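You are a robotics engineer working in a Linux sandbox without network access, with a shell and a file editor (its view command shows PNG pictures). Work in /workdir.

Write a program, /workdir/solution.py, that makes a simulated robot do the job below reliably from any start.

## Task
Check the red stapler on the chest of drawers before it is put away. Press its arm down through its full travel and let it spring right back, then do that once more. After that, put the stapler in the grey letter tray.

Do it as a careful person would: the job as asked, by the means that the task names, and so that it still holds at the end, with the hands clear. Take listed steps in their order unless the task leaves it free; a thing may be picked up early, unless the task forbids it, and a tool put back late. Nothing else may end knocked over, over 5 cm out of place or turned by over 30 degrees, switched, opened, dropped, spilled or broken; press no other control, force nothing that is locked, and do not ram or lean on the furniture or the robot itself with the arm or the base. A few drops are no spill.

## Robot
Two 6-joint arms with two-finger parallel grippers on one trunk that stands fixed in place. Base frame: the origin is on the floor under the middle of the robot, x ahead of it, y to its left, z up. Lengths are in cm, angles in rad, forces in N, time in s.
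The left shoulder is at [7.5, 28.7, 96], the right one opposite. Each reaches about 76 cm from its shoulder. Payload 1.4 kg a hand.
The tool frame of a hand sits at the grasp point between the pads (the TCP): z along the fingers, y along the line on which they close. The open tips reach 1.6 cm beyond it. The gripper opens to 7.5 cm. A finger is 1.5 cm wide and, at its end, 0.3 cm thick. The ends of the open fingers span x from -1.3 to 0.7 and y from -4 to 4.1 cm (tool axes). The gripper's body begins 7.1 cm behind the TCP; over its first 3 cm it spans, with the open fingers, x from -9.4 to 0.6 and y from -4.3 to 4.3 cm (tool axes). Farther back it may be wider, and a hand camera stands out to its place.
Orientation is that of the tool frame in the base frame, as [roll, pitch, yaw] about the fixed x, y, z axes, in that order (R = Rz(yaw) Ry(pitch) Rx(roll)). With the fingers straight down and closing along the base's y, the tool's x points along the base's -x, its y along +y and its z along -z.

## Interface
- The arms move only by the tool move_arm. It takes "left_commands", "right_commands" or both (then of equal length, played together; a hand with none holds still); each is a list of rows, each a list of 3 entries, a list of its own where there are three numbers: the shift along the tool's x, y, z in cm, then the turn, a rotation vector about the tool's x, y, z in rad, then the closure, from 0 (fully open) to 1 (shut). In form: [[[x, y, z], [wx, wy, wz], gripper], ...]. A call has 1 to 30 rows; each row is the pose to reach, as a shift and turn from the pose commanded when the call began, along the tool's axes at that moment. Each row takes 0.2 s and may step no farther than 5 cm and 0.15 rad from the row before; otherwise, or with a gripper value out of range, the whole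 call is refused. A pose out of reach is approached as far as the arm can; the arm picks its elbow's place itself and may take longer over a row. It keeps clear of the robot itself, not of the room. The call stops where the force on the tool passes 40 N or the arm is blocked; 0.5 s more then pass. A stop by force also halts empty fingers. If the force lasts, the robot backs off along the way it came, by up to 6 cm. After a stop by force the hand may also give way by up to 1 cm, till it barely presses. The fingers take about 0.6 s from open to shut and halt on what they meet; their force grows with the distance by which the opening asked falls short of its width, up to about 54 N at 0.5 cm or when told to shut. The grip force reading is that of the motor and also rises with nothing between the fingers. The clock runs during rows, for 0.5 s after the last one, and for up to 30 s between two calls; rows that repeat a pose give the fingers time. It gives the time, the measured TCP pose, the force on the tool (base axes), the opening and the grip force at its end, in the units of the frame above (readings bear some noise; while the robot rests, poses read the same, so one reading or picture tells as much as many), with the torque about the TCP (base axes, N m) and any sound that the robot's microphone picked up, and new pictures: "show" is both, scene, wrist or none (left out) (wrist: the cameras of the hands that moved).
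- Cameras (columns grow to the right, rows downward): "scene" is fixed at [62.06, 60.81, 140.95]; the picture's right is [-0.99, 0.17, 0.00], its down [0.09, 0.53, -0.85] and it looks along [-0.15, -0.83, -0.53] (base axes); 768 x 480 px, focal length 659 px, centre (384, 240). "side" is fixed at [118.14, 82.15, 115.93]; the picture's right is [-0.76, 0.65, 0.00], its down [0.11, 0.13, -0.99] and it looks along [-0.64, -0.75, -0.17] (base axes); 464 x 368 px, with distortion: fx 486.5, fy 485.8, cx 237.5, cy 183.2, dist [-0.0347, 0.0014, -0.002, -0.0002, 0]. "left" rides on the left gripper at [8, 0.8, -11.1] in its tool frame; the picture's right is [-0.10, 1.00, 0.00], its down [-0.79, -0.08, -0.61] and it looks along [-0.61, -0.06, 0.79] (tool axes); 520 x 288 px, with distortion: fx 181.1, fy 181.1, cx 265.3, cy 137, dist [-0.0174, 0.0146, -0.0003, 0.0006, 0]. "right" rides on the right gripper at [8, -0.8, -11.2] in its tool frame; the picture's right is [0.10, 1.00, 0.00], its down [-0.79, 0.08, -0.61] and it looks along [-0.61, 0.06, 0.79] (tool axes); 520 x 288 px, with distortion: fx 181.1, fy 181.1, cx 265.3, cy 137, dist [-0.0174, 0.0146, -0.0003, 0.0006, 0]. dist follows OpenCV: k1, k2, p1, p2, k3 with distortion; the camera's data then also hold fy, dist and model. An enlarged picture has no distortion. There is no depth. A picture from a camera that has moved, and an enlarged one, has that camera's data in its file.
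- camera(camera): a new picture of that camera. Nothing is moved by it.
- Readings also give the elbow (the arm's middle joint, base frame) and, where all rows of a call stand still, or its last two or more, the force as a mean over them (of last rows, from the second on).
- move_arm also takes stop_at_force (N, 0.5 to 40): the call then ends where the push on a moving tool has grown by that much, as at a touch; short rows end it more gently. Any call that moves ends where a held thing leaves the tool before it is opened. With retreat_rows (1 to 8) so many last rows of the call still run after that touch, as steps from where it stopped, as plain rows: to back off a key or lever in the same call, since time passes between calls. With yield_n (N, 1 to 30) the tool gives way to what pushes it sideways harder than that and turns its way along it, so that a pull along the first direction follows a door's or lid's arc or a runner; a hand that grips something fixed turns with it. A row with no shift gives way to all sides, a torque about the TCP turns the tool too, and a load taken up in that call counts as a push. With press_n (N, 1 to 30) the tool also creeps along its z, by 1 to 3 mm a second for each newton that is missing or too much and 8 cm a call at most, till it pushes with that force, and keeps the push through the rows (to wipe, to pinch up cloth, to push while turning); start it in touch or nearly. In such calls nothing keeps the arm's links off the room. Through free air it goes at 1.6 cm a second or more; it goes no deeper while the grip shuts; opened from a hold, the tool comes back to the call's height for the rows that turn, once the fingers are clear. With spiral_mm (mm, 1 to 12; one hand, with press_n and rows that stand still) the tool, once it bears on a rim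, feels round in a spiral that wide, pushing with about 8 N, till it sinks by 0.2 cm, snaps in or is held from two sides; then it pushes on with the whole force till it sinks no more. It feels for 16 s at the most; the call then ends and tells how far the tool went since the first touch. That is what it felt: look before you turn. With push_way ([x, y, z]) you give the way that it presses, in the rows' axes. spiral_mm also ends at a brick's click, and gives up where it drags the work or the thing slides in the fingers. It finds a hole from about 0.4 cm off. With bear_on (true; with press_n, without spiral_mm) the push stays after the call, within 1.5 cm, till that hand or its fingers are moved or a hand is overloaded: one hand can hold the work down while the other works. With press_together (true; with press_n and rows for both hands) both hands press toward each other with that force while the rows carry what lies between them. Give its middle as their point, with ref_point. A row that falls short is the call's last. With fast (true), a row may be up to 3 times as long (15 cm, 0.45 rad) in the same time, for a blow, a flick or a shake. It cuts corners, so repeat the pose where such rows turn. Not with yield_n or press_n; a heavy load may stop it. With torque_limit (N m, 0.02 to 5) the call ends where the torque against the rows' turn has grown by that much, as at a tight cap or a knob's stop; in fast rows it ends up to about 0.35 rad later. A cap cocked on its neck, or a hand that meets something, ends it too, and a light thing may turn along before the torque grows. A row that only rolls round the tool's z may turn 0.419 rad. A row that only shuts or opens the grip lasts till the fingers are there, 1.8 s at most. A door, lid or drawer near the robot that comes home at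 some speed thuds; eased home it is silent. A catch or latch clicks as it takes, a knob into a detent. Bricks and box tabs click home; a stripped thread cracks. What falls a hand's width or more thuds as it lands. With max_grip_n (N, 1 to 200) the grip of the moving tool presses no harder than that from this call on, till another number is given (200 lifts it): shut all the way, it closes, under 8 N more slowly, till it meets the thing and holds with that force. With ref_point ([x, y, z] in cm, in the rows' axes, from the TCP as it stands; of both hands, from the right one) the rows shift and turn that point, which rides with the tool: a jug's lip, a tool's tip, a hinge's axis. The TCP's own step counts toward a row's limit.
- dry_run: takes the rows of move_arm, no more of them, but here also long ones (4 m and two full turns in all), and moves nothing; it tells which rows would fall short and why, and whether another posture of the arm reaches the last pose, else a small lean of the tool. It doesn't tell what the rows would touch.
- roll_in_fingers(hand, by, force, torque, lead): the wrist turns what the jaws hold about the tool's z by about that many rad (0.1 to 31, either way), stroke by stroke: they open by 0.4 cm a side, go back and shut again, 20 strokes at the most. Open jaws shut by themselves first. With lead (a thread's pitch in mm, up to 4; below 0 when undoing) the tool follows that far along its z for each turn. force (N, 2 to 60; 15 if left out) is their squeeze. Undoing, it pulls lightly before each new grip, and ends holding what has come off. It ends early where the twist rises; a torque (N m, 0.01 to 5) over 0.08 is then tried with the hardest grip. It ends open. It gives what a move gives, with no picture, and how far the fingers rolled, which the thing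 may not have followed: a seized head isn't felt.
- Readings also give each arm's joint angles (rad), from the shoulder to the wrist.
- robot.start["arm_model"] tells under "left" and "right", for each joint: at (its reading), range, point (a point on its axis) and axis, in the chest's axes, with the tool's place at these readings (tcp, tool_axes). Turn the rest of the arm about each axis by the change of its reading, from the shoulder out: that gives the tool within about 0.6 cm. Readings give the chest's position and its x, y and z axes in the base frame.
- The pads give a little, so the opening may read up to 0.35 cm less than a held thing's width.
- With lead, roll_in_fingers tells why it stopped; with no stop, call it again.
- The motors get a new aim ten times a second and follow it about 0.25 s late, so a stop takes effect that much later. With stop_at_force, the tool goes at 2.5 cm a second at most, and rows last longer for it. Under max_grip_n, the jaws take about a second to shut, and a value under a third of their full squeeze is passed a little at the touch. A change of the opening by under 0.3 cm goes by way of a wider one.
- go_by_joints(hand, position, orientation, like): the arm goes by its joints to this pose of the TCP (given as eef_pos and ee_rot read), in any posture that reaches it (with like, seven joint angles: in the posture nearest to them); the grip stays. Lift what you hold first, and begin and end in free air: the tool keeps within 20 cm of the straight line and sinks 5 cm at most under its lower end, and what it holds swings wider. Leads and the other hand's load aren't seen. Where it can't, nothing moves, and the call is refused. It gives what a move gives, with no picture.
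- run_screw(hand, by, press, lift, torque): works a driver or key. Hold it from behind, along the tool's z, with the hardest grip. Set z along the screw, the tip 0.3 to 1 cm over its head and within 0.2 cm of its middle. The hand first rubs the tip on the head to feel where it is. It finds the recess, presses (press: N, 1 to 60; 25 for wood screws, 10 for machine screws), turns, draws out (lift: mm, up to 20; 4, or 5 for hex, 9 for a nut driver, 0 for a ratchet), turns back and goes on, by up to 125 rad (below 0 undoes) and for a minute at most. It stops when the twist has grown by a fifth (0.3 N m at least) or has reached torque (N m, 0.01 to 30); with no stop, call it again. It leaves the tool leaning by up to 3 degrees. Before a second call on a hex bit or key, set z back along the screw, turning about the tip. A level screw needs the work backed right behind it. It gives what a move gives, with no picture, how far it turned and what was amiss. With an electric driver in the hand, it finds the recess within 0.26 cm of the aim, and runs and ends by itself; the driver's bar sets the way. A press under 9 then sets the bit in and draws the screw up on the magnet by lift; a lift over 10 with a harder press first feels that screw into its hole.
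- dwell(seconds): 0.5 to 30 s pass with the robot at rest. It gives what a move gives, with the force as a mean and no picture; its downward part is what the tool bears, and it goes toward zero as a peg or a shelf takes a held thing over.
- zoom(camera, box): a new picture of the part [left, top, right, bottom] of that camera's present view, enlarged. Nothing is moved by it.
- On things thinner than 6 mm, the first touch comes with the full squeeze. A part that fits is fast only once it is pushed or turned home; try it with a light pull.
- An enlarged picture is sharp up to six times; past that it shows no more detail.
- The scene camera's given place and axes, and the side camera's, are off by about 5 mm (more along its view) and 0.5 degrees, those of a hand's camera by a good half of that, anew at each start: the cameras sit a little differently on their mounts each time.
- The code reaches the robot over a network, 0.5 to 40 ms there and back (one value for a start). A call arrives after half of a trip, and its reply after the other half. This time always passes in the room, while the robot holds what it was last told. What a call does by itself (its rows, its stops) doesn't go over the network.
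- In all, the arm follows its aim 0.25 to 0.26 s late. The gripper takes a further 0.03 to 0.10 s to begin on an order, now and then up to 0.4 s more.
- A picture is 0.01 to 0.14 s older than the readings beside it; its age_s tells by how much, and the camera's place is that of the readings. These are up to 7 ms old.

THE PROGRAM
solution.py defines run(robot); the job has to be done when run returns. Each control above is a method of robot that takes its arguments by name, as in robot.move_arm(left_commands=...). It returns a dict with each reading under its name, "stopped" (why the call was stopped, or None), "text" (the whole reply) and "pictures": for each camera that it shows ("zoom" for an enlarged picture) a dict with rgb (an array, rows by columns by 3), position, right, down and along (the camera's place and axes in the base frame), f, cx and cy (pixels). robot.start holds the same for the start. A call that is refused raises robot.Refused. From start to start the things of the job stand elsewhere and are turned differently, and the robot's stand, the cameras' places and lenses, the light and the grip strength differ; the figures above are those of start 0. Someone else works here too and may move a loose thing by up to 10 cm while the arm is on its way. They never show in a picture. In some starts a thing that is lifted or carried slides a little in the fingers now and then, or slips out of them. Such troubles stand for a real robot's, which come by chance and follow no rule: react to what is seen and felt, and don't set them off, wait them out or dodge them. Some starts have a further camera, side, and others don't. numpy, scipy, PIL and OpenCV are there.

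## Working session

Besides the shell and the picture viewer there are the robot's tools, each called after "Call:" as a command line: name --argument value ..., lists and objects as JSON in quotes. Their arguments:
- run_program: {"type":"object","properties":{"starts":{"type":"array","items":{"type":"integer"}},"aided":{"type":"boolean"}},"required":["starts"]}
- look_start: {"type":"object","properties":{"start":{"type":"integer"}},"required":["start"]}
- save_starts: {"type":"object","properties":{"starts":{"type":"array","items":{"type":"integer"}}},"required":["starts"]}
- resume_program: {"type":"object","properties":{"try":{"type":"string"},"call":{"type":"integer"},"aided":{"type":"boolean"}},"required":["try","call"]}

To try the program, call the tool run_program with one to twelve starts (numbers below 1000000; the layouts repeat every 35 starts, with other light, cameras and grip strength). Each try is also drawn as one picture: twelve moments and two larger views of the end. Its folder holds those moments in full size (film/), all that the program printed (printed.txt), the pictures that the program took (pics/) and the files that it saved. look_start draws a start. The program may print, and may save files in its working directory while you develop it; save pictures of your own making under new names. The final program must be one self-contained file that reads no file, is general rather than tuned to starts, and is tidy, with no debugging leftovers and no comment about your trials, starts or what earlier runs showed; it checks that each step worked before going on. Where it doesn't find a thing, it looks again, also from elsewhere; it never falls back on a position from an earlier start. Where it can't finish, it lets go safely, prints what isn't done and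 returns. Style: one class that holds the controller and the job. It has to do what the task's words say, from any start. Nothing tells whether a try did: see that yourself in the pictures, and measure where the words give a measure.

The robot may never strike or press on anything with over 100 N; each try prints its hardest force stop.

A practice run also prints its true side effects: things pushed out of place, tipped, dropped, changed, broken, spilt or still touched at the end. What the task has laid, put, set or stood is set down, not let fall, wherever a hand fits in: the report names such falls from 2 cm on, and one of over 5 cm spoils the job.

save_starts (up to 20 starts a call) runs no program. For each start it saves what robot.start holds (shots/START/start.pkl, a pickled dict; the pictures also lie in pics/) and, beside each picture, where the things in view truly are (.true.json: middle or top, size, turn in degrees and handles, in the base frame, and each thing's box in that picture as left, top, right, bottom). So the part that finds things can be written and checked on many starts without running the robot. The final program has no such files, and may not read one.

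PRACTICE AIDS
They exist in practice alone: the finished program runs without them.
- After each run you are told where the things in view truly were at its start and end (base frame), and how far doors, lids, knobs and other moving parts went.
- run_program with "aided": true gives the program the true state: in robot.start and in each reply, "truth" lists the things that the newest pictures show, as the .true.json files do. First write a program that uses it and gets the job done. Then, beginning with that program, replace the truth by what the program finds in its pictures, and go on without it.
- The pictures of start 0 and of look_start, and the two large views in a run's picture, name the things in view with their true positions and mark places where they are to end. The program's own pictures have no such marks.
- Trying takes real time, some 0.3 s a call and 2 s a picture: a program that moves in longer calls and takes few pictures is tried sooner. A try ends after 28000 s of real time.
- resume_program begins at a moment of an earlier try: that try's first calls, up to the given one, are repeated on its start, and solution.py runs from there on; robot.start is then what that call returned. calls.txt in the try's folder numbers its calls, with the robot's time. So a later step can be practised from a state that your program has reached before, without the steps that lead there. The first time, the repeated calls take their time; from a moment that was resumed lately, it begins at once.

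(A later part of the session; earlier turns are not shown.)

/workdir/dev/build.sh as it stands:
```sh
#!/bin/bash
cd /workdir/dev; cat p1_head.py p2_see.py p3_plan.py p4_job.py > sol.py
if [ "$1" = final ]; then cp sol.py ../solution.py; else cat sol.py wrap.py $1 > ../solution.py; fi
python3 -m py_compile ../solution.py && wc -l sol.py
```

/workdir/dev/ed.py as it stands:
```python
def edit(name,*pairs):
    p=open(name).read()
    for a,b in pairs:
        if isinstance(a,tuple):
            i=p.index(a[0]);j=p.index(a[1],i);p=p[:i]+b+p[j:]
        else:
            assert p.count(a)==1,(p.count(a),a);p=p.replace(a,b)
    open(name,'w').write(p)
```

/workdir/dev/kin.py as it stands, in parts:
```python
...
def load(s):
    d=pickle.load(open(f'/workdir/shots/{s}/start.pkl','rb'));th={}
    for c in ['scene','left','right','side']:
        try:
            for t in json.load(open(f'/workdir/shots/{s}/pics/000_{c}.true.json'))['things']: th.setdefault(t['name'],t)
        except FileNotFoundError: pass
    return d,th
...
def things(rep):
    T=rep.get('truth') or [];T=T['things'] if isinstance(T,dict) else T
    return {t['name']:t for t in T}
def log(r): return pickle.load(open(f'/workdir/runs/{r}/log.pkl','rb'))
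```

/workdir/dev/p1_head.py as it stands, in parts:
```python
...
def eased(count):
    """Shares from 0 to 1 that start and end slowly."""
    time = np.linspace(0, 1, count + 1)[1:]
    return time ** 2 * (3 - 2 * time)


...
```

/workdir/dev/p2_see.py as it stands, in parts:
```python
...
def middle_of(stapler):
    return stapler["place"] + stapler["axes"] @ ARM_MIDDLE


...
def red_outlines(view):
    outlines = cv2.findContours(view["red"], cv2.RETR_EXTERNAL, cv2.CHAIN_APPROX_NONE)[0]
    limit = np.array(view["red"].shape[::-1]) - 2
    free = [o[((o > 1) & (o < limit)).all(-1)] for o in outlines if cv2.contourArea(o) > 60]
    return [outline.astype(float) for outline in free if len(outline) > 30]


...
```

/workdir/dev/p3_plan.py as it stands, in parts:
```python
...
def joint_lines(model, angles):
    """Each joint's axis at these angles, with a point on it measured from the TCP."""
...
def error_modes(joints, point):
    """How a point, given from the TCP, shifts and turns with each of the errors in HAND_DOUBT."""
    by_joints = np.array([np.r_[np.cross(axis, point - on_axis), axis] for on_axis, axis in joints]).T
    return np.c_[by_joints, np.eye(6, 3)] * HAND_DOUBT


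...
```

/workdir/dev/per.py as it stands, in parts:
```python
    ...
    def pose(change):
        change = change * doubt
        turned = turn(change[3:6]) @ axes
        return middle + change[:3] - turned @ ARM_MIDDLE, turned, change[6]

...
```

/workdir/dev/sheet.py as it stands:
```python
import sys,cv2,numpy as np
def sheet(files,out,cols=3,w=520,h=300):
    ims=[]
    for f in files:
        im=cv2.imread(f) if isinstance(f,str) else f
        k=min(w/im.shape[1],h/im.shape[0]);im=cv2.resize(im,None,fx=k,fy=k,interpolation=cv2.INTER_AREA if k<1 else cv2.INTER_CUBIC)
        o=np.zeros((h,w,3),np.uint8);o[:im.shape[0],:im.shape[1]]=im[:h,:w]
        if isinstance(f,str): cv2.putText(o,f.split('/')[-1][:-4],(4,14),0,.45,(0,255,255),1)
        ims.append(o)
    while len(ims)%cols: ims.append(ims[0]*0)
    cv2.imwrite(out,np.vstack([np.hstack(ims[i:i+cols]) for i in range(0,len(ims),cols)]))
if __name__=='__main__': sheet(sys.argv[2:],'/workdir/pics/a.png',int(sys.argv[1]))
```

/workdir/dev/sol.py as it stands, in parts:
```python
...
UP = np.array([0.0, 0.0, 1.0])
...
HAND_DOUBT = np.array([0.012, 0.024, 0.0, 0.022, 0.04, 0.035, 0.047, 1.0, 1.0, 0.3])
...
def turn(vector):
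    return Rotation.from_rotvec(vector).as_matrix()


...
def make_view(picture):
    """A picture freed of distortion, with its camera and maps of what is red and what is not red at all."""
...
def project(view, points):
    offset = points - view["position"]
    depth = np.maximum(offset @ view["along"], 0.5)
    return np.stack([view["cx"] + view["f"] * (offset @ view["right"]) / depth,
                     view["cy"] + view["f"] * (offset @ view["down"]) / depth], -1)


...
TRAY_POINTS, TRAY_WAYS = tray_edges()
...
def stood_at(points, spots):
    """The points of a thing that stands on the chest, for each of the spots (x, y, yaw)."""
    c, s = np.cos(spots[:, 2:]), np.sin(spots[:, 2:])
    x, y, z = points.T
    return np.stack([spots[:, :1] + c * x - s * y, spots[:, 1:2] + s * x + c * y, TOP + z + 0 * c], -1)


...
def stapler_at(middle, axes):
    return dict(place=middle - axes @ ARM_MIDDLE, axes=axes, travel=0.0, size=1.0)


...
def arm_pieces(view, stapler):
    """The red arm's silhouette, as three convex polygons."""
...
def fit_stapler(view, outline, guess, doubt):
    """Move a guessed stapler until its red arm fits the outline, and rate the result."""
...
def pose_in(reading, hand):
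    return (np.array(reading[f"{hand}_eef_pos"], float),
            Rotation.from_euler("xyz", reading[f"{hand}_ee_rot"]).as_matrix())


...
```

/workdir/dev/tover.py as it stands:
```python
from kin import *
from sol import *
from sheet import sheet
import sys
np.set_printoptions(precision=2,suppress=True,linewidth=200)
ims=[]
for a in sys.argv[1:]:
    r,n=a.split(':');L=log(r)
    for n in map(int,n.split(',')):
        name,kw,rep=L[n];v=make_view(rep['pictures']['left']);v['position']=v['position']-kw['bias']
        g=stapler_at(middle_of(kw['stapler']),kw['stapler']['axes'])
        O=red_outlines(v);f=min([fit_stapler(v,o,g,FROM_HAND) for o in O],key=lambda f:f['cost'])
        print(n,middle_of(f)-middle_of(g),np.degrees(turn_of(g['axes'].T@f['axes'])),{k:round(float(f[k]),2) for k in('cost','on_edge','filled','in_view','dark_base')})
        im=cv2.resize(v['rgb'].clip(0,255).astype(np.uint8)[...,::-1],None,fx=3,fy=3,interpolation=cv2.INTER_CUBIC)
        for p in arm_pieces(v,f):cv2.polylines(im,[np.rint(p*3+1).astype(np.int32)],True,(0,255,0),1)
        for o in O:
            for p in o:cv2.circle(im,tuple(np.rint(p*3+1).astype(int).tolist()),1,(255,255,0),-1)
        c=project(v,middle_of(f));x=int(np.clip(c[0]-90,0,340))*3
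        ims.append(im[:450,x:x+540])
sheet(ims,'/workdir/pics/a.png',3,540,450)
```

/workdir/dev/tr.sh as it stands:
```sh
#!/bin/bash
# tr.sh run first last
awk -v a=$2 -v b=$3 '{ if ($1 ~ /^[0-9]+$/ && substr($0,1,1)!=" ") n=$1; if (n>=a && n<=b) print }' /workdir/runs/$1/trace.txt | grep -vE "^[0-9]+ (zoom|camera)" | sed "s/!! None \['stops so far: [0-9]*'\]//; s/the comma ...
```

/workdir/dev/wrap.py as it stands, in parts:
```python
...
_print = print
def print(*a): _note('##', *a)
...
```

Call:
run_program --starts '[4,0,9,10,12,13]' --aided true

```text
start 4: the program ran to its end; ended at 123 s after 92 calls; force stops 0; side effects: none; picture: runs/015_start4/film.png
truly, at the start (base frame, cm): stapler arm middle [64.4, 0.0, 84.1], turned to -0.0 degrees (shut 0.0, open 9.0); stapler middle [64.5, -0.1, 81.6], turned 135.0 degrees; tray top [48.0, -9.1, 80.4], turned -138.0 degrees; letter tray middle [48.0, -9.1, 83.2], turned -138.0 degrees; cream paper creaser middle [62.7, 15.6, 80.3], turned 138.0 degrees
truly, at the end (base frame, cm): stapler arm middle [51.6, -11.9, 84.5], turned to -0.0 degrees (shut 0.0, open 9.0); stapler middle [51.7, -12.0, 82.0], turned 139.0 degrees; tray top [47.8, -9.2, 80.4], turned -138.0 degrees; letter tray middle [47.8, -9.2, 83.2], turned -138.0 degrees; cream paper creaser middle [62.7, 15.6, 80.3], turned 138.0 degrees
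truly, parts that move: stapler arm turns from 0 (shut) to 9 (open) degrees: -0 at the start, -0 to 9 on the way, -0 at the end; dial turns from 0 (shut) to 355 (open) degrees: 0 at the start, 0 to 0 on the way, 0 at the end; top chest drawer slides from 0 (shut) to 343 (open) mm: 0 at the start, 0 to 0 on the way, 0 at the end; second chest drawer slides from 0 (shut) to 343 (open) mm: 0 at the start, 0 to 0 on the way, 0 at the end
## Done P P sink_to@46 grip@46 h4.3/50 STOP@22 STOP@30

start 0: the program ran to its end; ended at 86 s after 67 calls; force stops 0; side effects: none; picture: runs/015_start0/film.png
truly, at the start (base frame, cm): stapler arm middle [65.8, 1.5, 84.1], turned to -0.0 degrees (shut 0.0, open 9.0); stapler middle [65.9, 1.4, 81.6], turned 150.0 degrees; tray top [45.5, -8.5, 80.4], turned -132.0 degrees; letter tray middle [45.5, -8.5, 83.2], turned -132.0 degrees
truly, at the end (base frame, cm): stapler arm middle [47.7, -9.4, 84.5], turned to -0.0 degrees (shut 0.0, open 9.0); stapler middle [47.8, -9.5, 82.0], turned 138.0 degrees; tray top [45.5, -8.5, 80.4], turned -132.0 degrees; letter tray middle [45.5, -8.5, 83.2], turned -132.0 degrees
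truly, parts that move: stapler arm turns from 0 (shut) to 9 (open) degrees: -0 at the start, -0 to 9 on the way, -0 at the end; top chest drawer slides from 0 (shut) to 343 (open) mm: 0 at the start, 0 to 0 on the way, 0 at the end; dial turns from 0 (shut) to 355 (open) degrees: 0 at the start, 0 to 0 on the way, 0 at the end; second chest drawer slides from 0 (shut) to 343 (open) mm: 0 at the start, 0 to 0 on the way, 0 at the end
## Done P P h3.0/49

start 9: the program ran to its end; ended at 96 s after 86 calls; force stops 0; side effects: none; picture: runs/015_start9/film.png
truly, at the start (base frame, cm): stapler arm middle [61.4, 16.8, 84.1], turned to -0.0 degrees (shut 0.0, open 9.0); stapler middle [61.6, 16.8, 81.6], turned -179.0 degrees; tray top [57.6, -8.8, 80.4], turned -135.0 degrees; letter tray middle [57.6, -8.8, 83.2], turned -135.0 degrees
truly, at the end (base frame, cm): stapler arm middle [53.6, -5.0, 84.5], turned to -0.0 degrees (shut 0.0, open 9.0); stapler middle [53.7, -5.1, 82.0], turned 134.0 degrees; tray top [57.6, -8.8, 80.4], turned -135.0 degrees; letter tray middle [57.6, -8.8, 83.2], turned -135.0 degrees
truly, parts that move: stapler arm turns from 0 (shut) to 9 (open) degrees: -0 at the start, -0 to 9 on the way, -0 at the end; top chest drawer slides from 0 (shut) to 343 (open) mm: 0 at the start, 0 to 0 on the way, 0 at the end; dial turns from 0 (shut) to 355 (open) degrees: 0 at the start, 0 to 0 on the way, 0 at the end; second chest drawer slides from 0 (shut) to 343 (open) mm: 0 at the start, 0 to 0 on the way, 0 at the end
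## Done P stroke@23 look_closely@24 P P h3.3/41

start 10: the program ran to its end; ended at 74 s after 59 calls; force stops 0; side effects: none; picture: runs/015_start10/film.png
truly, at the start (base frame, cm): stapler arm middle [72.7, 12.5, 84.1], turned to -0.0 degrees (shut 0.0, open 9.0); stapler middle [72.6, 12.5, 81.6], turned -25.0 degrees; tray top [57.3, -4.8, 80.4], turned 50.0 degrees; letter tray middle [57.3, -4.8, 83.2], turned 50.0 degrees
truly, at the end (base frame, cm): stapler arm middle [61.3, -6.3, 84.5], turned to -0.0 degrees (shut 0.0, open 9.0); stapler middle [61.1, -6.2, 82.0], turned -11.0 degrees; tray top [57.3, -4.8, 80.4], turned 50.0 degrees; letter tray middle [57.3, -4.8, 83.2], turned 50.0 degrees
truly, parts that move: stapler arm turns from 0 (shut) to 9 (open) degrees: -0 at the start, -0 to 9 on the way, -0 at the end; top chest drawer slides from 0 (shut) to 343 (open) mm: 0 at the start, 0 to 0 on the way, 0 at the end; dial turns from 0 (shut) to 355 (open) degrees: 0 at the start, 0 to 0 on the way, 0 at the end; second chest drawer slides from 0 (shut) to 343 (open) mm: 0 at the start, 0 to 0 on the way, 0 at the end
## Done P P h3.8/52

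start 12: the program ran to its end; ended at 78 s after 62 calls; force stops 0; side effects: none; picture: runs/015_start12/film.png
truly, at the start (base frame, cm): stapler arm middle [66.6, 16.1, 84.1], turned to -0.0 degrees (shut 0.0, open 9.0); stapler middle [66.5, 16.2, 81.6], turned -47.0 degrees; tray top [56.8, -9.4, 80.4], turned 126.0 degrees; letter tray middle [56.8, -9.4, 83.2], turned 126.0 degrees
truly, at the end (base frame, cm): stapler arm middle [55.9, -7.9, 84.5], turned to -0.0 degrees (shut 0.0, open 9.0); stapler middle [55.8, -7.8, 82.0], turned -56.0 degrees; tray top [57.1, -9.6, 80.4], turned 126.0 degrees; letter tray middle [57.1, -9.6, 83.2], turned 126.0 degrees
truly, parts that move: stapler arm turns from 0 (shut) to 9 (open) degrees: -0 at the start, -0 to 9 on the way, -0 at the end; top chest drawer slides from 0 (shut) to 343 (open) mm: 0 at the start, 0 to 0 on the way, 0 at the end; dial turns from 0 (shut) to 355 (open) degrees: 0 at the start, 0 to 0 on the way, 0 at the end; second chest drawer slides from 0 (shut) to 343 (open) mm: 0 at the start, 0 to 0 on the way, 0 at the end
## Done P P h3.4/40

start 13: the program ran to its end; ended at 159 s after 133 calls; force stops 0; side effects: none; picture: runs/015_start13/film.png
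truly, at the start (base frame, cm): stapler arm middle [59.4, 15.1, 84.1], turned to -0.0 degrees (shut 0.0, open 9.0); stapler middle [59.3, 15.2, 81.6], turned -46.0 degrees; tray top [56.7, -12.0, 80.4], turned -149.0 degrees; letter tray middle [56.7, -12.0, 83.2], turned -149.0 degrees; cream paper creaser middle [65.9, 19.7, 80.3], turned 138.0 degrees
truly, at the end (base frame, cm): stapler arm middle [54.8, -5.3, 84.5], turned to -0.0 degrees (shut 0.0, open 9.0); stapler middle [54.7, -5.2, 82.0], turned -58.0 degrees; letter tray middle [56.3, -12.6, 83.2], turned -147.0 degrees; cream paper creaser middle [65.9, 19.7, 80.3], turned 138.0 degrees
truly, parts that move: stapler arm turns from 0 (shut) to 9 (open) degrees: -0 at the start, -0 to 9 on the way, -0 at the end; top chest drawer slides from 0 (shut) to 343 (open) mm: 0 at the start, 0 to 0 on the way, 0 at the end; dial turns from 0 (shut) to 355 (open) degrees: 0 at the start, 0 to 0 on the way, 0 at the end; second chest drawer slides from 0 (shut) to 343 (open) mm: 0 at the start, 0 to 0 on the way, 0 at the end
## Done P stroke@24 look_closely@25 P P sink_to@63 grip@63 look_closely@87 grip@87 h2.9/46
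```

```bash
cd /workdir/dev && f(){ ./tr.sh $1 $2 $3 190 | grep -v "far \[" | grep -v "travel<"; echo; }; f 015_start4 10 46; f 015_start9 19 24;  f 015_start13 20 25; f 015_start13 53 64; f 015_start13 82 88
```

```text
   > stapler_stayed True 
   hand [63.23  1.26 82.98] d[-2.33  0.41 -1.22] [-2.9  2.2  3.5] c6 e1.00 f0.96 v0.86
   > look_closely True [-1.92 -0.1  -0.64] [-0.5  3.6  3.5]
   > choose [4.6  6.11 1.05 0.44] 
   hand [66.35  1.63 83.89] d[ 0.78  0.79 -0.31] [ 1.  -0.2 -0.1] c4 e1.00 f0.96 v0.08
   > look_closely True [-1.17  0.59 -1.51] [-0.2  4.9  2. ]
17 24.7 line_up<hover [68.1  -1.65 89.54] e [-0.01 -0.12  1.08] E0.0 Fz 2.3 w 0.0 T[64.5, -0.1, 81.6] y135.0 t0 z80.0 a-0.0
   hand [65.63  0.95 84.26] d[0.07 0.11 0.06] [-0.1 -0.1 -0. ] c6 e0.94 f0.98 v0.52
   > look_closely True [-1.16  0.71 -1.44] [-0.4  4.8  1.9]
20 27.4 stroke [68.71 -1.78 85.52] e [ 0.29 -0.06  0.35] E4.8 Fz 5.5 w 0.0 T[64.5, -0.1, 81.6] y135.0 t0 z80.0 a8.2
21 28.5 stroke [68.73 -1.8  85.32] e [ 0.31 -0.08  0.15] E5.6 Fz 4.7 w 0.0 T[64.5, -0.1, 81.6] y135.0 t0 z80.0 a9.0 !! None ['heard: thud']
22 30.1 stroke [69.6  -2.28 86.63] e [ 1.18 -0.56  1.46] E6.4 Fz 0.9 w 0.0 T[64.5, -0.1, 81.6] y135.0 t0 z80.0 a1.3 !! stopped in row 3 (left hand): the arm was blocked (hand on something ou
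23 31.7 stroke [67.3  -1.08 87.8 ] e [-0.81  0.33 -2.56] E0.0 Fz -1.5 w 0.0 T[64.4, -0.1, 81.6] y135.0 t0 z80.0 a-0.0 
   > stroke True 
   hand [65.95  0.65 84.43] d[ 0.38 -0.2   0.23] [-0.4  0.1  0.5] c9 e0.89 f0.96 v0.85
   > look_closely True [-0.81  0.56 -1.15] [-0.4  5.1  2.6]
25 32.5 line_up<hover [67.51 -1.27 89.05] e   Fz -3.1 w 0.0 T[64.4, -0.1, 81.6] y135.0 t0 z80.0 a-0.0 
26 34.0 line_up<hover [68.08 -1.56 89.17] e [-0.03 -0.03  0.71] E0.0 Fz 1.7 w 0.0 T[64.4, -0.1, 81.6] y135.0 t0 z80.0 a-0.0 
   hand [65.33  0.65 84.01] d[-0.23 -0.2  -0.19] [-0.3  0.1 -0.3] c4 e0.99 f0.98 v0.63
   > look_closely True [-0.96  0.35 -1.42] [-0.8  5.5  2.1]
28 36.9 stroke [68.84 -1.77 85.43] e [0.39 0.04 0.25] E4.8 Fz 5.6 w 0.0 T[64.4, -0.1, 81.6] y135.0 t0 z80.0 a8.3 
29 38.0 stroke [68.93 -1.71 85.23] e [0.48 0.1  0.05] E5.6 Fz 4.7 w 0.0 T[64.4, -0.1, 81.6] y135.0 t0 z80.0 a9.0 !! None ['heard: thud', 'stops so far: 1']
30 39.6 stroke [69.82 -2.13 86.56] e [ 1.38 -0.32  1.39] E6.4 Fz 0.2 w 0.0 T[64.4, -0.1, 81.6] y135.0 t0 z80.0 a1.4 !! stopped in row 3 (left hand): the arm was blocked (hand on something ou
31 41.2 stroke [67.47 -1.16 87.96] e [-0.62  0.32 -2.39] E0.0 Fz -0.8 w 0.0 T[64.4, -0.1, 81.6] y135.0 t0 z80.0 a-0.0 
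   > stroke True 
   hand [65.72  0.81 84.17] d[ 0.15 -0.03 -0.03] [-0.5  0.3  0.3] c7 e0.90 f0.96 v0.85
   > look_closely True [-0.82  0.36 -1.37] [-0.7  6.   2.6]
   > choose [-1.5   0.1   0.89  2.9   7.5 ] 
   hand [66.05 -0.06 86.11] d[ 0.48 -0.91  1.91] [ 0.6 -1.9 -0.6] c17 e0.83 f0.89 v0.76
   > look_closely True [-0.49 -0.56  0.72] [-2.   3.1  2.7]
38 51.4 line_up<hover [64.18  2.89 87.7 ] e   Fz -1.0 w 0.0 T[64.4, -0.1, 81.6] y135.0 t0 z80.0 a-0.0 
39 52.7 line_up<hover [64.59  2.29 87.57] e [ 0.09  0.39 -0.13] E0.0 Fz 0.1 w 7.51 T[64.4, -0.1, 81.6] y135.0 t0 z80.0 a-0.0 
40 53.9 line_up<hover [64.57  1.82 87.97] e [0.16 0.3  0.21] E0.0 Fz 1.6 w 7.51 T[64.4, -0.1, 81.6] y135.0 t0 z80.0 a-0.0 
   hand [64.53  1.18 82.3 ] d[-1.03  0.33 -1.9 ] [-1.   2.6 -0.1] c7 e0.97 f0.95 v0.50
   > look_closely True [-1.31 -0.31 -1.19] [-1.1  5.8  2.1]
42 55.5 line_up<hover [64.56  1.82 88.31] e [ 0.06 -0.09  0.61] E0.0 Fz 1.4 w 7.51 T[64.4, -0.1, 81.6] y135.0 t0 z80.0 a-0.0 
   hand [65.49  1.   83.95] d[-0.07  0.16 -0.24] [ 0.   0.1 -0.2] c5 e0.97 f0.97 v0.77
   > look_closely True [-1.41 -0.13 -1.36] [-0.9  5.9  2. ]
45 57.6 sink_to<grip [64.73  1.62 86.18] e [ 0.13 -0.11  1.11] E0.0 Fz 1.7 w 7.51 T[64.4, -0.1, 81.6] y135.0 t0 z80.0 a-0.0 
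46 59.5 sink_to<grip [65.73  1.35 85.26] e [ 1.11 -0.37  2.98] E0.0 Fz 4.9 w 7.47 T[64.4, -0.1, 81.6] y135.0 t0 z80.0 a-0.0 
   > sink_to False 
   > grip False 

21 19.4 stroke [64.76 16.15 89.82] e [-0.07  0.11 -0.85] E0.0 Fz -1.7 w 0.0 T[65.0, 14.9, 81.6] y-174.0 t0 z80.0 a-0.0
   > stroke False 
   hand [62.72 14.4  84.63] d[ 1.57 -1.65  0.43] [-2.7 -2.1  2.5] c26 e0.69 f0.91 v0.37
   > look_closely False [ 0.52 -0.12  0.9 ] [-2.1 -1.3  2.2]

22 20.9 stroke [55.   19.24 90.53] e [-0.06  0.15 -0.35] E0.0 Fz 1.2 w 0.0 T[65.8, 8.5, 81.6] y-46.0 t0 z80.0 a-0.0
   > stroke False 
   hand None
   > look_closely False [ 0.68 -0.66 -0.07] [ 0.3 -0.3 -1.2]

   hand [65.25  8.68 84.28] d[-0.04 -0.09  0.08] [ 0.1  0.1 -0. ] c5 e0.97 f0.95 v0.74
   > look_closely True [ 0.58 -0.83  0.03] [-0.2 -0.6 -1.4]
   > choose [3.   3.14 0.79 2.9  6.5 ] 
   hand [65.37  8.66 84.13] d[ 0.08 -0.11 -0.07] [ 0.1 -0.  -0.1] c4 e0.98 f0.96 v0.74
   > look_closely True [ 0.65 -0.93 -0.03] [-0.1 -0.5 -1.5]
58 60.9 line_up<hover [63.3  11.16 88.59] e [0.13 0.26 0.88] E0.0 Fz 1.0 w 6.51 T[65.8, 8.5, 81.6] y-46.0 t0 z80.0 a-0.0
59 62.1 line_up<hover [63.24 10.97 88.57] e [0.19 0.33 0.86] E0.0 Fz 1.4 w 6.51 T[65.8, 8.5, 81.6] y-46.0 t0 z80.0 a-0.0
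   hand [65.39  8.72 84.17] d[ 0.1  -0.05 -0.03] [-0.1  0.  -0.2] c4 e0.98 f0.96 v0.69
   > look_closely True [ 0.74 -0.97 -0.06] [-0.1 -0.6 -1.8]
62 64.2 sink_to<grip [63.21 10.91 85.98] e [0.26 0.23 1.04] E0.0 Fz 1.9 w 6.51 T[65.8, 8.5, 81.6] y-46.0 t0 z80.0 a-0.0
63 66.2 sink_to<grip [64.09 10.64 84.94] e [ 1.13 -0.04  2.8 ] E0.0 Fz 4.3 w 6.51 T[65.8, 8.5, 81.6] y-46.0 t0 z80.0 a-0.0
   > sink_to False 
   > grip False 
64 67.5 set_opening<let_go [64.11 10.64 84.93] e [ 1.14 -0.04  2.79] E0.0 Fz 3.9 w 6.51 T[65.8, 8.5, 81.6] y-46.0 t0 z80.0 a-0.0

   hand [65.46  8.73 84.18] d[ 0.14 -0.03 -0.02] [ 0.   0.2 -0.2] c4 e0.97 f0.96 v0.70
   > look_closely True [ 0.79 -0.65 -0.03] [ 0.1 -0.6 -1.5]
84 94.3 sink_to<grip [63.17 10.75 86.05] e [ 0.11 -0.16  1.11] E0.0 Fz 1.6 w 6.5 T[65.8, 8.5, 81.6] y-46.0 t0 z80.0 a-0.0
85 96.3 sink_to<grip [64.11 10.68 84.4 ] e [ 1.05 -0.23  2.26] E0.0 Fz 4.4 w 6.5 T[65.8, 8.5, 81.6] y-46.0 t0 z80.0 a-0.0
86 97.8 sink_to<grip [63.95 10.76 82.35] e [ 0.88 -0.15  1.71] E0.0 Fz 2.6 w 6.5 T[65.8, 8.5, 81.6] y-46.0 t0 z80.0 a-0.0
   hand None
   > look_closely False [ 0.78 -0.64 -0.03] [ 0.1 -0.7 -1.5]
   > grip False 
88 99.3 set_opening<let_go [63.94 10.76 82.33] e [ 0.87 -0.14  1.69] E0.0 Fz 1.9 w 6.5 T[65.8, 8.5, 81.6] y-46.0 t0 z80.0 a-0.0
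```

```bash
cd /workdir/dev && f(){ ./tr.sh $1 $2 $3 190 | grep -v "far \[" | grep -v "travel<"; echo; }; f 015_start9 15 20;  f 015_start13 15 21; grep -n "^2[01] " ../runs/015_start13/trace.txt | cut -c1-150; python3 - <<'EOF'
from ed import edit
edit('tover.py',("v['position']=v['position']-kw['bias']","""rd=[l[2] for l in L[:n] if 'left_eef_pos' in l[2]][-1];P=np.array(rd['left_eef_pos']);B=kw['skew'].T
        v.update({k:B@v[k] for k in('right','down','along')},position=P-kw['bias']+B@(v['position']-P))
        FROM_HAND=.4*np.eye(8,6)@error_modes(joint_lines(L[0][2]['arm_model']['left'],rd['left_joint angles']),middle_of(kw['stapler'])-P+kw['bias'])"""),("im[:450,x:x+540]","im[:540,x:x+540]"),("3,540,450","3,500,500"))
EOF
python3 tover.py 015_start4:36 015_start13:87,60
```

```text
15 14.2 line_up<hover [65.1  16.21 89.8 ] e [0.14 0.09 1.03] E0.0 Fz 2.3 w 0.0 T[62.2, 16.4, 81.6] y-179.0 t0 z80.0 a-0.0
   hand [61.37 15.9  84.14] d[ 0.22 -0.16 -0.06] [-0.2 -0.2  0.3] c2 e1.00 f0.96 v0.17
   > look_closely True [ 0.52 -0.11  0.91] [-2.1 -1.3  2.2]
18 17.1 stroke [64.03 16.82 83.6 ] e [-1.23  0.78 -1.88] E4.8 Fz 2.9 w 0.0 T[65.0, 14.9, 81.6] y-174.0 t0 z80.0 a-0.0

15 14.3 line_up<hover [55.31 18.92 89.85] e [ 0.13 -0.08  0.87] E0.0 Fz 2.3 w 0.0 T[59.3, 15.2, 81.6] y-46.0 t0 z80.0 a-0.0
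   hand [58.7  15.47 84.14] d[-0.    0.   -0.07] [ 0.1 -0.2  0.1] c11 e0.83 f0.90 v0.80
   > look_closely True [ 0.68 -0.66 -0.06] [ 0.3 -0.3 -1.2]
18 17.2 stroke [53.67 19.49 84.31] e [-1.08  0.09 -1.38] E4.8 Fz 1.2 w 0.0 T[65.8, 8.5, 81.6] y-46.0 t0 z80.0 a-0.0
19 18.4 stroke [53.3  19.65 83.79] e [-1.46  0.26 -1.9 ] E5.6 Fz 0.4 w 0.0 T[65.8, 8.5, 81.6] y-46.0 t0 z80.0 a-0.0

34:20 zoom scene close_up<stroke T[65.8, 8.5, 81.6] y-46.0 t0 z80.0 a-0.0
35:21 zoom side close_up<stroke T[65.8, 8.5, 81.6] y-46.0 t0 z80.0 a-0.0
36 [ 0.48 -0.91  1.91] [ 0.62 -1.92 -0.58] {'cost': 17.16, 'on_edge': 0.83, 'filled': 0.89, 'in_view': 0.76, 'dark_base': 0.94}
87 [ 0.2  -0.37  0.16] [ 0.16  0.51 -0.13] {'cost': 28.78, 'on_edge': 0.54, 'filled': 0.79, 'in_view': 0.56, 'dark_base': 0.24}
60 [ 0.1  -0.05 -0.03] [-0.06  0.01 -0.23] {'cost': 4.22, 'on_edge': 0.98, 'filled': 0.96, 'in_view': 0.69, 'dark_base': 0.27}
```

View /workdir/pics/a.png

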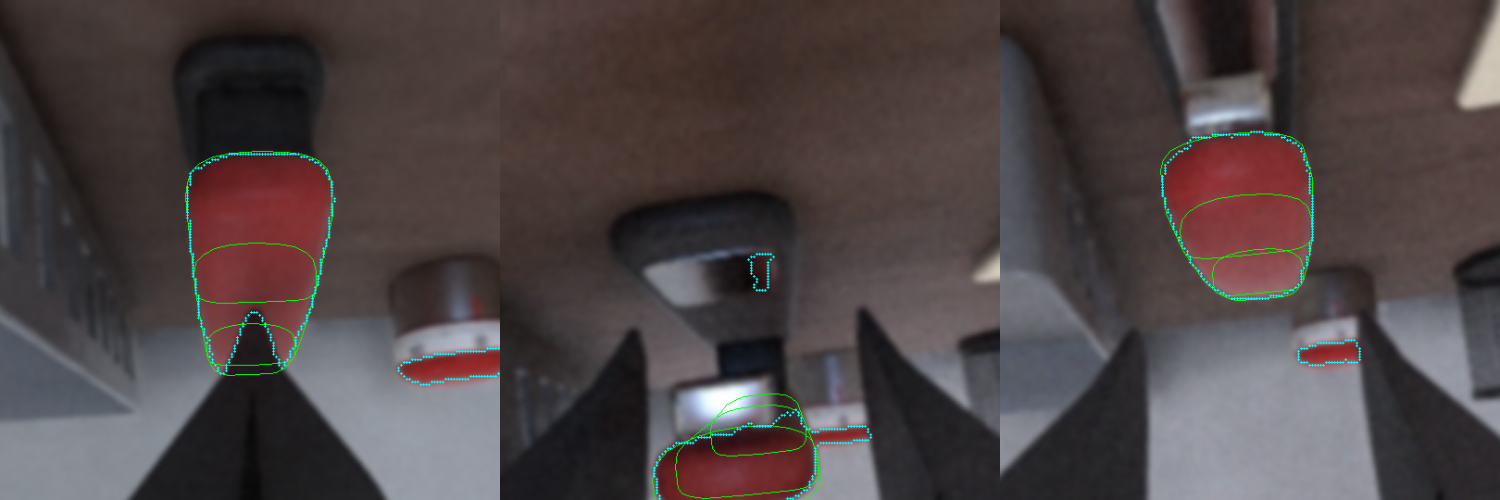

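```bash
cd /workdir/dev && ./tr.sh 015_start4 33 35 200; python3 - <<'EOF'
from kin import *
from sol import *
np.set_printoptions(precision=2,suppress=True,linewidth=200)
L=log('015_start4')
for n in (32,36,41,43):
    rd=[l[2] for l in L[:n] if 'left_eef_pos' in l[2]][-1];P,A=pose_in(rd,'left');p=L[n][2]['pictures']['left']
    print(n,P,np.degrees(np.arccos(-A[2,2])),A.T@(np.array(p['position'])-P),A.T@p['along'],p.get('age_s'),rd['left_joint angles'])
EOF
```

```text
33 44.6 travel<approach [65.3  -0.34 95.51] e [-0.28  0.15 -3.49] E0.0 Fz -1.7 w 0.0 T[64.4, -0.1, 81.6] y135.0 t0 z80.0 a-0.0 
34 47.9 travel<approach [62.14  2.97 97.63] e [-0.47  0.25 -1.37] E0.0 Fz -0.8 w 0.0 T[64.4, -0.1, 81.6] y135.0 t0 z80.0 a-0.0 
35 50.4 travel<approach [63.21  2.6  88.57] e [-1.29  0.69 -1.58] E0.0 Fz -2.4 w 0.0 T[64.4, -0.1, 81.6] y135.0 t0 z80.0 a-0.0 
32 [66.49 -0.8  86.53] 54.02232385188013 [  7.88   0.92 -11.13] [-0.61 -0.06  0.79] 0.043 [0.394, 1.265, 0.0, 0.522, 0.508, 1.093, -0.677]
36 [62.47  2.8  87.51] 43.01383135566521 [  7.88   0.85 -11.13] [-0.61 -0.06  0.79] 0.045 [0.401, 1.049, 0.0, 0.803, 0.564, 1.365, -0.106]
41 [64.12  1.25 88.63] 49.82657012955302 [  7.91   0.82 -11.12] [-0.61 -0.06  0.79] 0.039 [0.414, 1.031, 0.0, 0.859, 0.401, 1.365, -0.099]
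43 [63.25  1.51 87.12] 47.56869706017713 [  7.94   0.79 -11.08] [-0.61 -0.06  0.79] 0.048 [0.414, 1.031, 0.0, 0.895, 0.407, 1.356, -0.101]
```

```bash
cd /workdir/dev && cat > tov2.py <<'EOF'
import sys
from kin import *
from sol import *
from sheet import sheet
ims=[]
for r,ns,dq in eval(sys.argv[1]):
  L=log(r)
  for n in ns:
    rd=[l[2] for l in L[:n] if 'left_eef_pos' in l[2]][-1];pose=pose_in(rd,'left');q=rd['left_joint angles'];T={**things(L[0][2]),**things(L[n][2])}
    J=np.array([np.r_[np.cross(p,a),a] for p,a in joint_lines(L[0][2]['arm_model']['left'],q)]).T
    tw=J@np.radians(dq);R=turn(tw[3:]).T;P=pose[0]-tw[:3]
    v=make_view(L[n][2]['pictures']['left']);v['position']=P+R@(v['position']-pose[0])
    for k in('right','down','along'):v[k]=R@v[k]
    S=stapler_at(np.r_[T['stapler']['centre'][:2],84.2],turn(UP*np.radians(T['stapler']['yaw']+180)));tray=np.r_[T['letter tray']['centre'][:2],np.radians(T['letter tray']['yaw'])]
    im=np.ascontiguousarray(v['rgb'].astype(np.uint8)[...,::-1])
    for p in arm_pieces(v,S):cv2.polylines(im,[np.rint(p).astype(np.int32)],True,(0,255,0),1)
    W=stood_at(TRAY_POINTS,tray[None])[0];W=W[(W-v['position'])@v['along']>1]
    for p in project(v,W):cv2.circle(im,tuple(np.rint(p).astype(int).tolist()),1,(0,255,255),-1)
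    ims.append(im);print(r,n,q)
sheet(ims,'/workdir/pics/a.png',3,520,288)
EOF
grep "camera left" ../runs/014_start0/trace.txt | cut -d' ' -f1 | tr '\n' ' '; python3 tov2.py "[('015_start4',[36,41,43],[-.7,-.4,0,1,3.2,1.2,3]),('014_start0',[15,17,24],[.6,-2,0,-1.2,-1.9,-.5,-2.1])]"
```

```text
10 12 16 18 20 22 24 015_start4 36 [0.401, 1.049, 0.0, 0.803, 0.564, 1.365, -0.106]
015_start4 41 [0.414, 1.031, 0.0, 0.859, 0.401, 1.365, -0.099]
015_start4 43 [0.414, 1.031, 0.0, 0.895, 0.407, 1.356, -0.101]Traceback (most recent call last):
  File "/workdir/dev/tov2.py", line 12, in <module>
    v=make_view(L[n][2]['pictures']['left']);v['position']=P+R@(v['position']-pose[0])
                ~~~~~~~~~~~~~~~~~~~^^^^^^^^
KeyError: 'left'
```

```bash
cd /workdir/dev && python3 tov2.py "[('015_start4',[36,41,43],[-.7,-.4,0,1,3.2,1.2,3]),('014_start0',[16,18,24],[.6,-2,0,-1.2,-1.9,-.5,-2.1])]" | tail -3
```

```text
014_start0 16 [0.403, 0.918, 0.0, 0.607, 1.162, 1.525, -0.105]
014_start0 18 [0.389, 0.684, 0.0, 1.108, 0.661, 1.492, -0.106]
014_start0 24 [0.438, 1.063, 0.0, 0.679, 0.398, 1.499, -0.476]
```

View /workdir/pics/a.png

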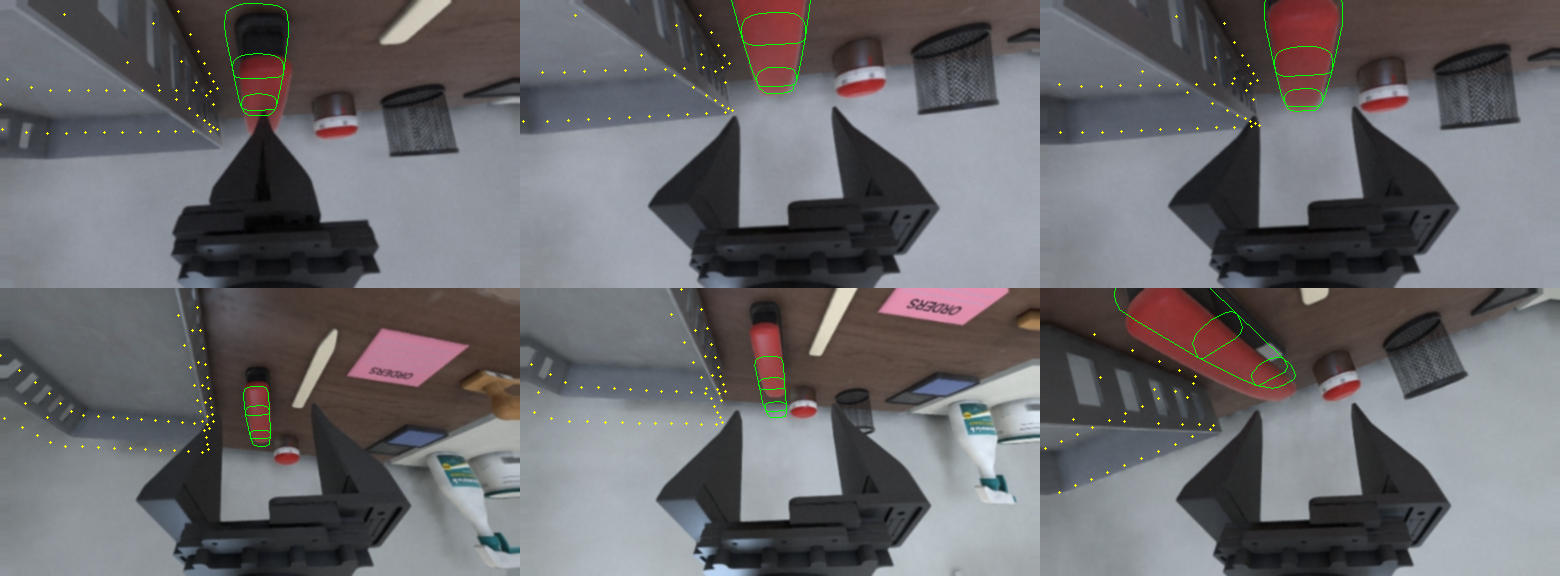

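```bash
cd /workdir/dev && cat > x_look.py <<'EOF'
def run(robot):
    def look(tag, rep):
        p = robot.camera(camera='left')['pictures']['left']; v = make_view(p)
        o = max(red_outlines(v), key=len)
        _print(tag, np.array(p['position']), np.array(rep['left_joint angles'])[[1, 3, 4]].tolist(), o.min(0), o.max(0))
    look('now', robot.start)
    look('dwell', robot.dwell(seconds=2))
    for d in (-1, -1, -1, 1, 1, 1, 1):
        look(d, robot.move_arm(left_commands=[[[d * .64 * s, 0, d * .77 * s], [0, 0, 0], 0] for s in eased(4)]))
EOF
./build.sh x_look.py; ./tr.sh 014_start0 13 24 150
```

```text
991 sol.py
13 17.1 travel<_r [51.24  9.6  98.68] e [ 3.93 -1.94 -0.32] E0.0 Fz -6.5 w 7.5 T[65.9, 1.4, 81.6] y150.0 t0 z80.0 a-0.0
14 19.4 travel<_r [53.52  9.37 99.26] e [ 0.05 -0.05  0.26] E0.0 Fz 2.9 w 7.5 T[65.9, 1.4, 81.6] y150.0 t0 z80.0 a-0.0
15 21.8 travel<_r [55.31  8.63 95.57] e [-0.23  0.09  0.57] E0.0 Fz -2.8 w 7.5 T[65.9, 1.4, 81.6] y150.0 t0 z80.0 a-0.0
17 23.7 travel<_r [57.29  8.01 95.6 ] e [ 0.07 -0.21 -0.4 ] E0.0 Fz 1.5 w 7.5 T[65.9, 1.4, 81.6] y150.0 t0 z80.0 a-0.0
19 25.8 travel<_r [53.78 10.07 96.37] e [ 0.03 -0.14 -0.63] E0.0 Fz -0.2 w 7.5 T[65.9, 1.4, 81.6] y150.0 t0 z80.0 a-0.0
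21 28.1 travel<_r [59.91  6.83 94.53] e [0.09 0.1  0.53] E0.0 Fz -0.2 w 7.5 T[65.9, 1.4, 81.6] y150.0 t0 z80.0 a-0.0
23 30.9 travel<_r [68.34  1.7  94.33] e [-0.02  0.01  0.4 ] E0.0 Fz -2.0 w 7.5 T[65.9, 1.4, 81.6] y150.0 t0 z80.0 a-0.0
## ok
```

Call:
resume_program --try "014_start0" --call 17

```text
start 0: the program ran to its end; ended at 36 s after 17 calls; force stops 0; side effects: none; picture: runs/016_start0/film.png
truly, at the start (base frame, cm): stapler arm middle [65.8, 1.5, 84.1], turned to -0.0 degrees (shut 0.0, open 9.0); stapler middle [65.9, 1.4, 81.6], turned 150.0 degrees; tray top [45.5, -8.5, 80.4], turned -132.0 degrees; letter tray middle [45.5, -8.5, 83.2], turned -132.0 degrees
truly, at the end (base frame, cm): stapler arm middle [65.8, 1.5, 84.1], turned to -0.0 degrees (shut 0.0, open 9.0); stapler middle [65.9, 1.4, 81.6], turned 150.0 degrees; tray top [45.5, -8.5, 80.4], turned -132.0 degrees; cream paper creaser middle [65.5, 11.3, 80.3], turned 138.0 degrees; index card middle [69.9, 23.2, 80.1], turned -133.0 degrees; letter tray middle [45.5, -8.5, 83.2], turned -132.0 degrees; top chest drawer middle [66.4, 9.9, 67.9], slid to 0.0 (shut 0.0, open 34.3); dial middle [82.7, -2.1, 84.8], turned to 0.0 degrees (shut 0.0, open 355.0); kitchen timer middle [82.7, -2.1, 81.7], turned -135.0 degrees; rubber stamp middle [80.5, 33.8, 83.9], turned -135.0 degrees; pen pot middle [91.9, 7.1, 84.9], turned 135.0 degrees; second chest drawer middle [66.4, 10.0, 51.5], slid to 0.0 (shut 0.0, open 34.3); ink pad middle [99.0, 22.6, 80.8], turned -135.0 degrees
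truly, parts that move: stapler arm turns from 0 (shut) to 9 (open) degrees: -0 at the start, -0 to -0 on the way, -0 at the end; top chest drawer slides from 0 (shut) to 343 (open) mm: 0 at the start, 0 to 0 on the way, 0 at the end; dial turns from 0 (shut) to 355 (open) degrees: 0 at the start, 0 to 0 on the way, 0 at the end; second chest drawer slides from 0 (shut) to 343 (open) mm: 0 at the start, 0 to 0 on the way, 0 at the end
now [46.22 15.37 99.14] [0.684, 1.108, 0.661] [230.  34.] [265. 109.]
dwell [46.16 15.42 99.03] [0.684, 1.112, 0.661] [234.  59.] [267. 126.]
-1 [46.1  15.53 99.78] [0.679, 1.091, 0.686] [234.  55.] [266. 122.]
-1 [ 46.09  15.52 101.  ] [0.675, 1.045, 0.726] [234.  45.] [266. 115.]
-1 [ 46.12  15.57 102.68] [0.674, 0.983, 0.777] [233.  30.] [265. 103.]
1 [ 46.13  15.61 101.49] [0.677, 1.025, 0.745] [234.  41.] [265. 112.]
1 [ 46.19  15.57 100.32] [0.681, 1.068, 0.703] [233.  50.] [265. 119.]
1 [46.11 15.6  98.83] [0.682, 1.122, 0.658] [233.  63.] [265. 128.]
1 [46.19 15.55 97.93] [0.684, 1.157, 0.618] [232.  67.] [265. 131.]
```

```bash
cd /workdir/dev && cat > x_look.py <<'EOF'
import time
def run(robot):
    P = []
    for k in range(16):
        r = robot.camera(camera='left'); P.append(r); time.sleep(0.08 if k < 10 else 0.3)
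    for r in P:
        p = r['pictures']['left']; o = max(red_outlines(make_view(p)), key=len)
        _print(r.get('time'), p['age_s'], np.array(p['position']), o.min(0), o.max(0))
EOF
./build.sh x_look.py
```

```text
991 sol.py
```

Call:
resume_program --try "014_start0" --call 17

```text
start 0: the program ran to its end; ended at 26 s after 16 calls; force stops 0; side effects: none; picture: runs/017_start0/film.png
truly, at the start (base frame, cm): stapler arm middle [65.8, 1.5, 84.1], turned to -0.0 degrees (shut 0.0, open 9.0); stapler middle [65.9, 1.4, 81.6], turned 150.0 degrees; tray top [45.5, -8.5, 80.4], turned -132.0 degrees; letter tray middle [45.5, -8.5, 83.2], turned -132.0 degrees
truly, at the end (base frame, cm): stapler arm middle [65.8, 1.5, 84.1], turned to -0.0 degrees (shut 0.0, open 9.0); stapler middle [65.9, 1.4, 81.6], turned 150.0 degrees; tray top [45.5, -8.5, 80.4], turned -132.0 degrees; cream paper creaser middle [65.5, 11.3, 80.3], turned 138.0 degrees; index card middle [69.9, 23.2, 80.1], turned -133.0 degrees; letter tray middle [45.5, -8.5, 83.2], turned -132.0 degrees; top chest drawer middle [66.4, 9.9, 67.9], slid to 0.0 (shut 0.0, open 34.3); dial middle [82.7, -2.1, 84.8], turned to 0.0 degrees (shut 0.0, open 355.0); kitchen timer middle [82.7, -2.1, 81.7], turned -135.0 degrees; rubber stamp middle [80.5, 33.8, 83.9], turned -135.0 degrees; pen pot middle [91.9, 7.1, 84.9], turned 135.0 degrees; second chest drawer middle [66.4, 10.0, 51.5], slid to 0.0 (shut 0.0, open 34.3)
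truly, parts that move: stapler arm turns from 0 (shut) to 9 (open) degrees: -0 at the start, -0 to -0 on the way, -0 at the end; top chest drawer slides from 0 (shut) to 343 (open) mm: 0 at the start, 0 to 0 on the way, 0 at the end; dial turns from 0 (shut) to 355 (open) degrees: 0 at the start, 0 to 0 on the way, 0 at the end; second chest drawer slides from 0 (shut) to 343 (open) mm: 0 at the start, 0 to 0 on the way, 0 at the end
None 0.036 [46.22 15.37 99.14] [230.  34.] [265. 109.]
None 0.013 [46.3  15.34 99.21] [230.  38.] [265. 111.]
None 0.013 [46.31 15.34 99.22] [231.  42.] [265. 114.]
None 0.014 [46.3  15.35 99.2 ] [232.  47.] [266. 117.]
None 0.037 [46.29 15.35 99.19] [233.  51.] [266. 120.]
None 0.038 [46.26 15.37 99.15] [234.  55.] [266. 123.]
None 0.038 [46.18 15.39 99.02] [234.  59.] [267. 125.]
None 0.018 [46.18 15.39 99.02] [234.  59.] [267. 126.]
None 0.019 [46.18 15.39 99.02] [234.  59.] [267. 126.]
None 0.019 [46.18 15.39 99.02] [234.  59.] [267. 126.]
None 0.043 [46.18 15.39 99.02] [234.  59.] [267. 126.]
None 0.03 [46.18 15.39 99.02] [234.  59.] [267. 126.]
None 0.018 [46.18 15.39 99.02] [234.  59.] [267. 126.]
None 0.029 [46.18 15.39 99.02] [234.  59.] [267. 126.]
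None 0.04 [46.17 15.39 99.02] [234.  59.] [267. 126.]
None 0.028 [46.17 15.4  99.02] [234.  59.] [267. 126.]
```

```bash
cd /workdir/dev && ./build.sh >/dev/null; cat > /tmp/p.py <<'EOF'
import sys,glob;sys.path.insert(0,'/workdir/dev')
from kin import *
from sol import *
np.set_printoptions(precision=2,suppress=True,linewidth=200)
L=log('014_start0');rd=L[17][2];P,A=pose_in(rd,'left');joints=joint_lines(L[0][2]['arm_model']['left'],rd['left_joint angles'])
S=stapler_at(np.array([65.9,1.4,84.2]),turn(UP*np.radians(-30)));M=error_modes(joints,middle_of(S)-P);M[:,7:]*=.1;prev=None
for f in sorted(glob.glob('/workdir/runs/017_start0/pics/*left.png'))[-16:][:10]:
    pic=json.load(open(f[:-3]+'json'));v=make_view(dict(L[18][2]['pictures']['left'],**{k:pic[k] for k in('position','right','down','along')},rgb=cv2.imread(f)[...,::-1]))
    fit=fit_stapler(v,max(red_outlines(v),key=len),S,2*np.eye(8,6)@M)
    print(middle_of(fit)-middle_of(S),np.degrees(2*fit['change']*HAND_DOUBT)[[0,1,3,4,5,6]],round(fit['cost']),prev and round(np.mean(np.abs(v['rgb']-prev['rgb'])>15),4));prev=v
EOF
python3 /tmp/p.py; for s in 0 10 12; do grep -E "^[0-9]+ [0-9.]+ stroke|look_closely" ../runs/015_start$s/trace.txt | cut -c1-130 | head -7; done
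```

```text
[-0.93 -0.17  1.21] [-0.42 -2.56  2.11 -0.08 -2.02 -2.05] 8 None
[-0.65 -0.28  1.77] [-0.42 -2.94  2.16 -0.53 -1.98 -1.77] 7 0.106
[-0.46 -0.36  2.25] [-0.32 -3.22  2.   -0.64 -1.82 -2.07] 7 0.6525
[-0.25 -0.44  2.69] [-0.4  -3.46  1.91 -0.85 -1.96 -1.91] 6 0.5623
[-0.03 -0.57  2.95] [-0.37 -3.46  1.72 -1.11 -1.98 -2.  ] 6 0.0554
[ 0.15 -0.67  3.29] [-0.31 -3.53  1.4  -1.12 -1.9  -2.1 ] 7 0.0692
[ 0.12 -0.66  3.46] [-0.35 -3.9   1.85 -1.41 -1.98 -1.93] 7 0.0603
[ 0.13 -0.68  3.5 ] [-0.27 -3.77  1.44 -1.05 -1.86 -2.19] 7 0.005
[ 0.11 -0.65  3.51] [-0.42 -3.87  1.62 -1.14 -2.11 -2.06] 7 0.0
[ 0.07 -0.62  3.54] [-0.39 -3.94  1.65 -1.07 -2.03 -2.07] 7 0.0
11 camera left look_closely<take_bearings T[65.9, 1.4, 81.6] y150.0 t0 z80.0 a-0.0
   > look_closely True [ 0.11 -2.07  2.51] [-3.1 -4.3 -2.4]
15 camera left look_closely<approach T[65.9, 1.4, 81.6] y150.0 t0 z80.0 a-0.0
   > look_closely True [-0.43 -3.02  3.16] [-2.6 -4.3 -2.8]
18 camera left look_closely<hover T[65.9, 1.4, 81.6] y150.0 t0 z80.0 a-0.0
   > look_closely True [-0.42 -3.31  2.94] [-2.9 -4.3 -2.2]
20 camera left look_closely<hover T[65.9, 1.4, 81.6] y150.0 t0 z80.0 a-0.0
11 camera left look_closely<take_bearings T[72.6, 12.5, 81.6] y-25.0 t0 z80.0 a-0.0
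   > look_closely True [-0.34  0.36  0.2 ] [-0.6 -0.1  3.2]
14 camera left look_closely<approach T[72.6, 12.5, 81.6] y-25.0 t0 z80.0 a-0.0
   > look_closely True [0.18 0.2  0.01] [-1.4  0.1  2.6]
17 camera left look_closely<hover T[72.6, 12.5, 81.6] y-25.0 t0 z80.0 a-0.0
   > look_closely True [ 0.3   0.17 -0.06] [-1.5 -0.3  2.4]
19 23.2 stroke [66.58 14.83 85.44] e [-0.79 -0.05 -0.02] E4.8 Fz 8.2 w 0.0 T[72.6, 12.5, 81.6] y-25.0 t0 z80.0 a9.0 !! None ['hear
11 camera left look_closely<take_bearings T[66.5, 16.2, 81.6] y-47.0 t0 z80.0 a-0.0
   > look_closely True [-0.34  0.07  3.17] [-1.6 -4.2  0.8]
15 camera left look_closely<approach T[66.5, 16.2, 81.6] y-47.0 t0 z80.0 a-0.0
   > look_closely True [-0.33  1.11  2.58] [-0.6 -3.8 -0.1]
19 camera left look_closely<hover T[66.5, 16.2, 81.6] y-47.0 t0 z80.0 a-0.0
   > look_closely True [-0.3   1.33  2.36] [-0.8 -4.1 -0.7]
21 26.9 stroke [62.25 19.68 84.58] e [-0.75  0.08 -0.95] E4.8 Fz 4.2 w 0.0 T[66.5, 16.2, 81.6] y-47.0 t0 z80.0 a9.0 !! None ['hear
```

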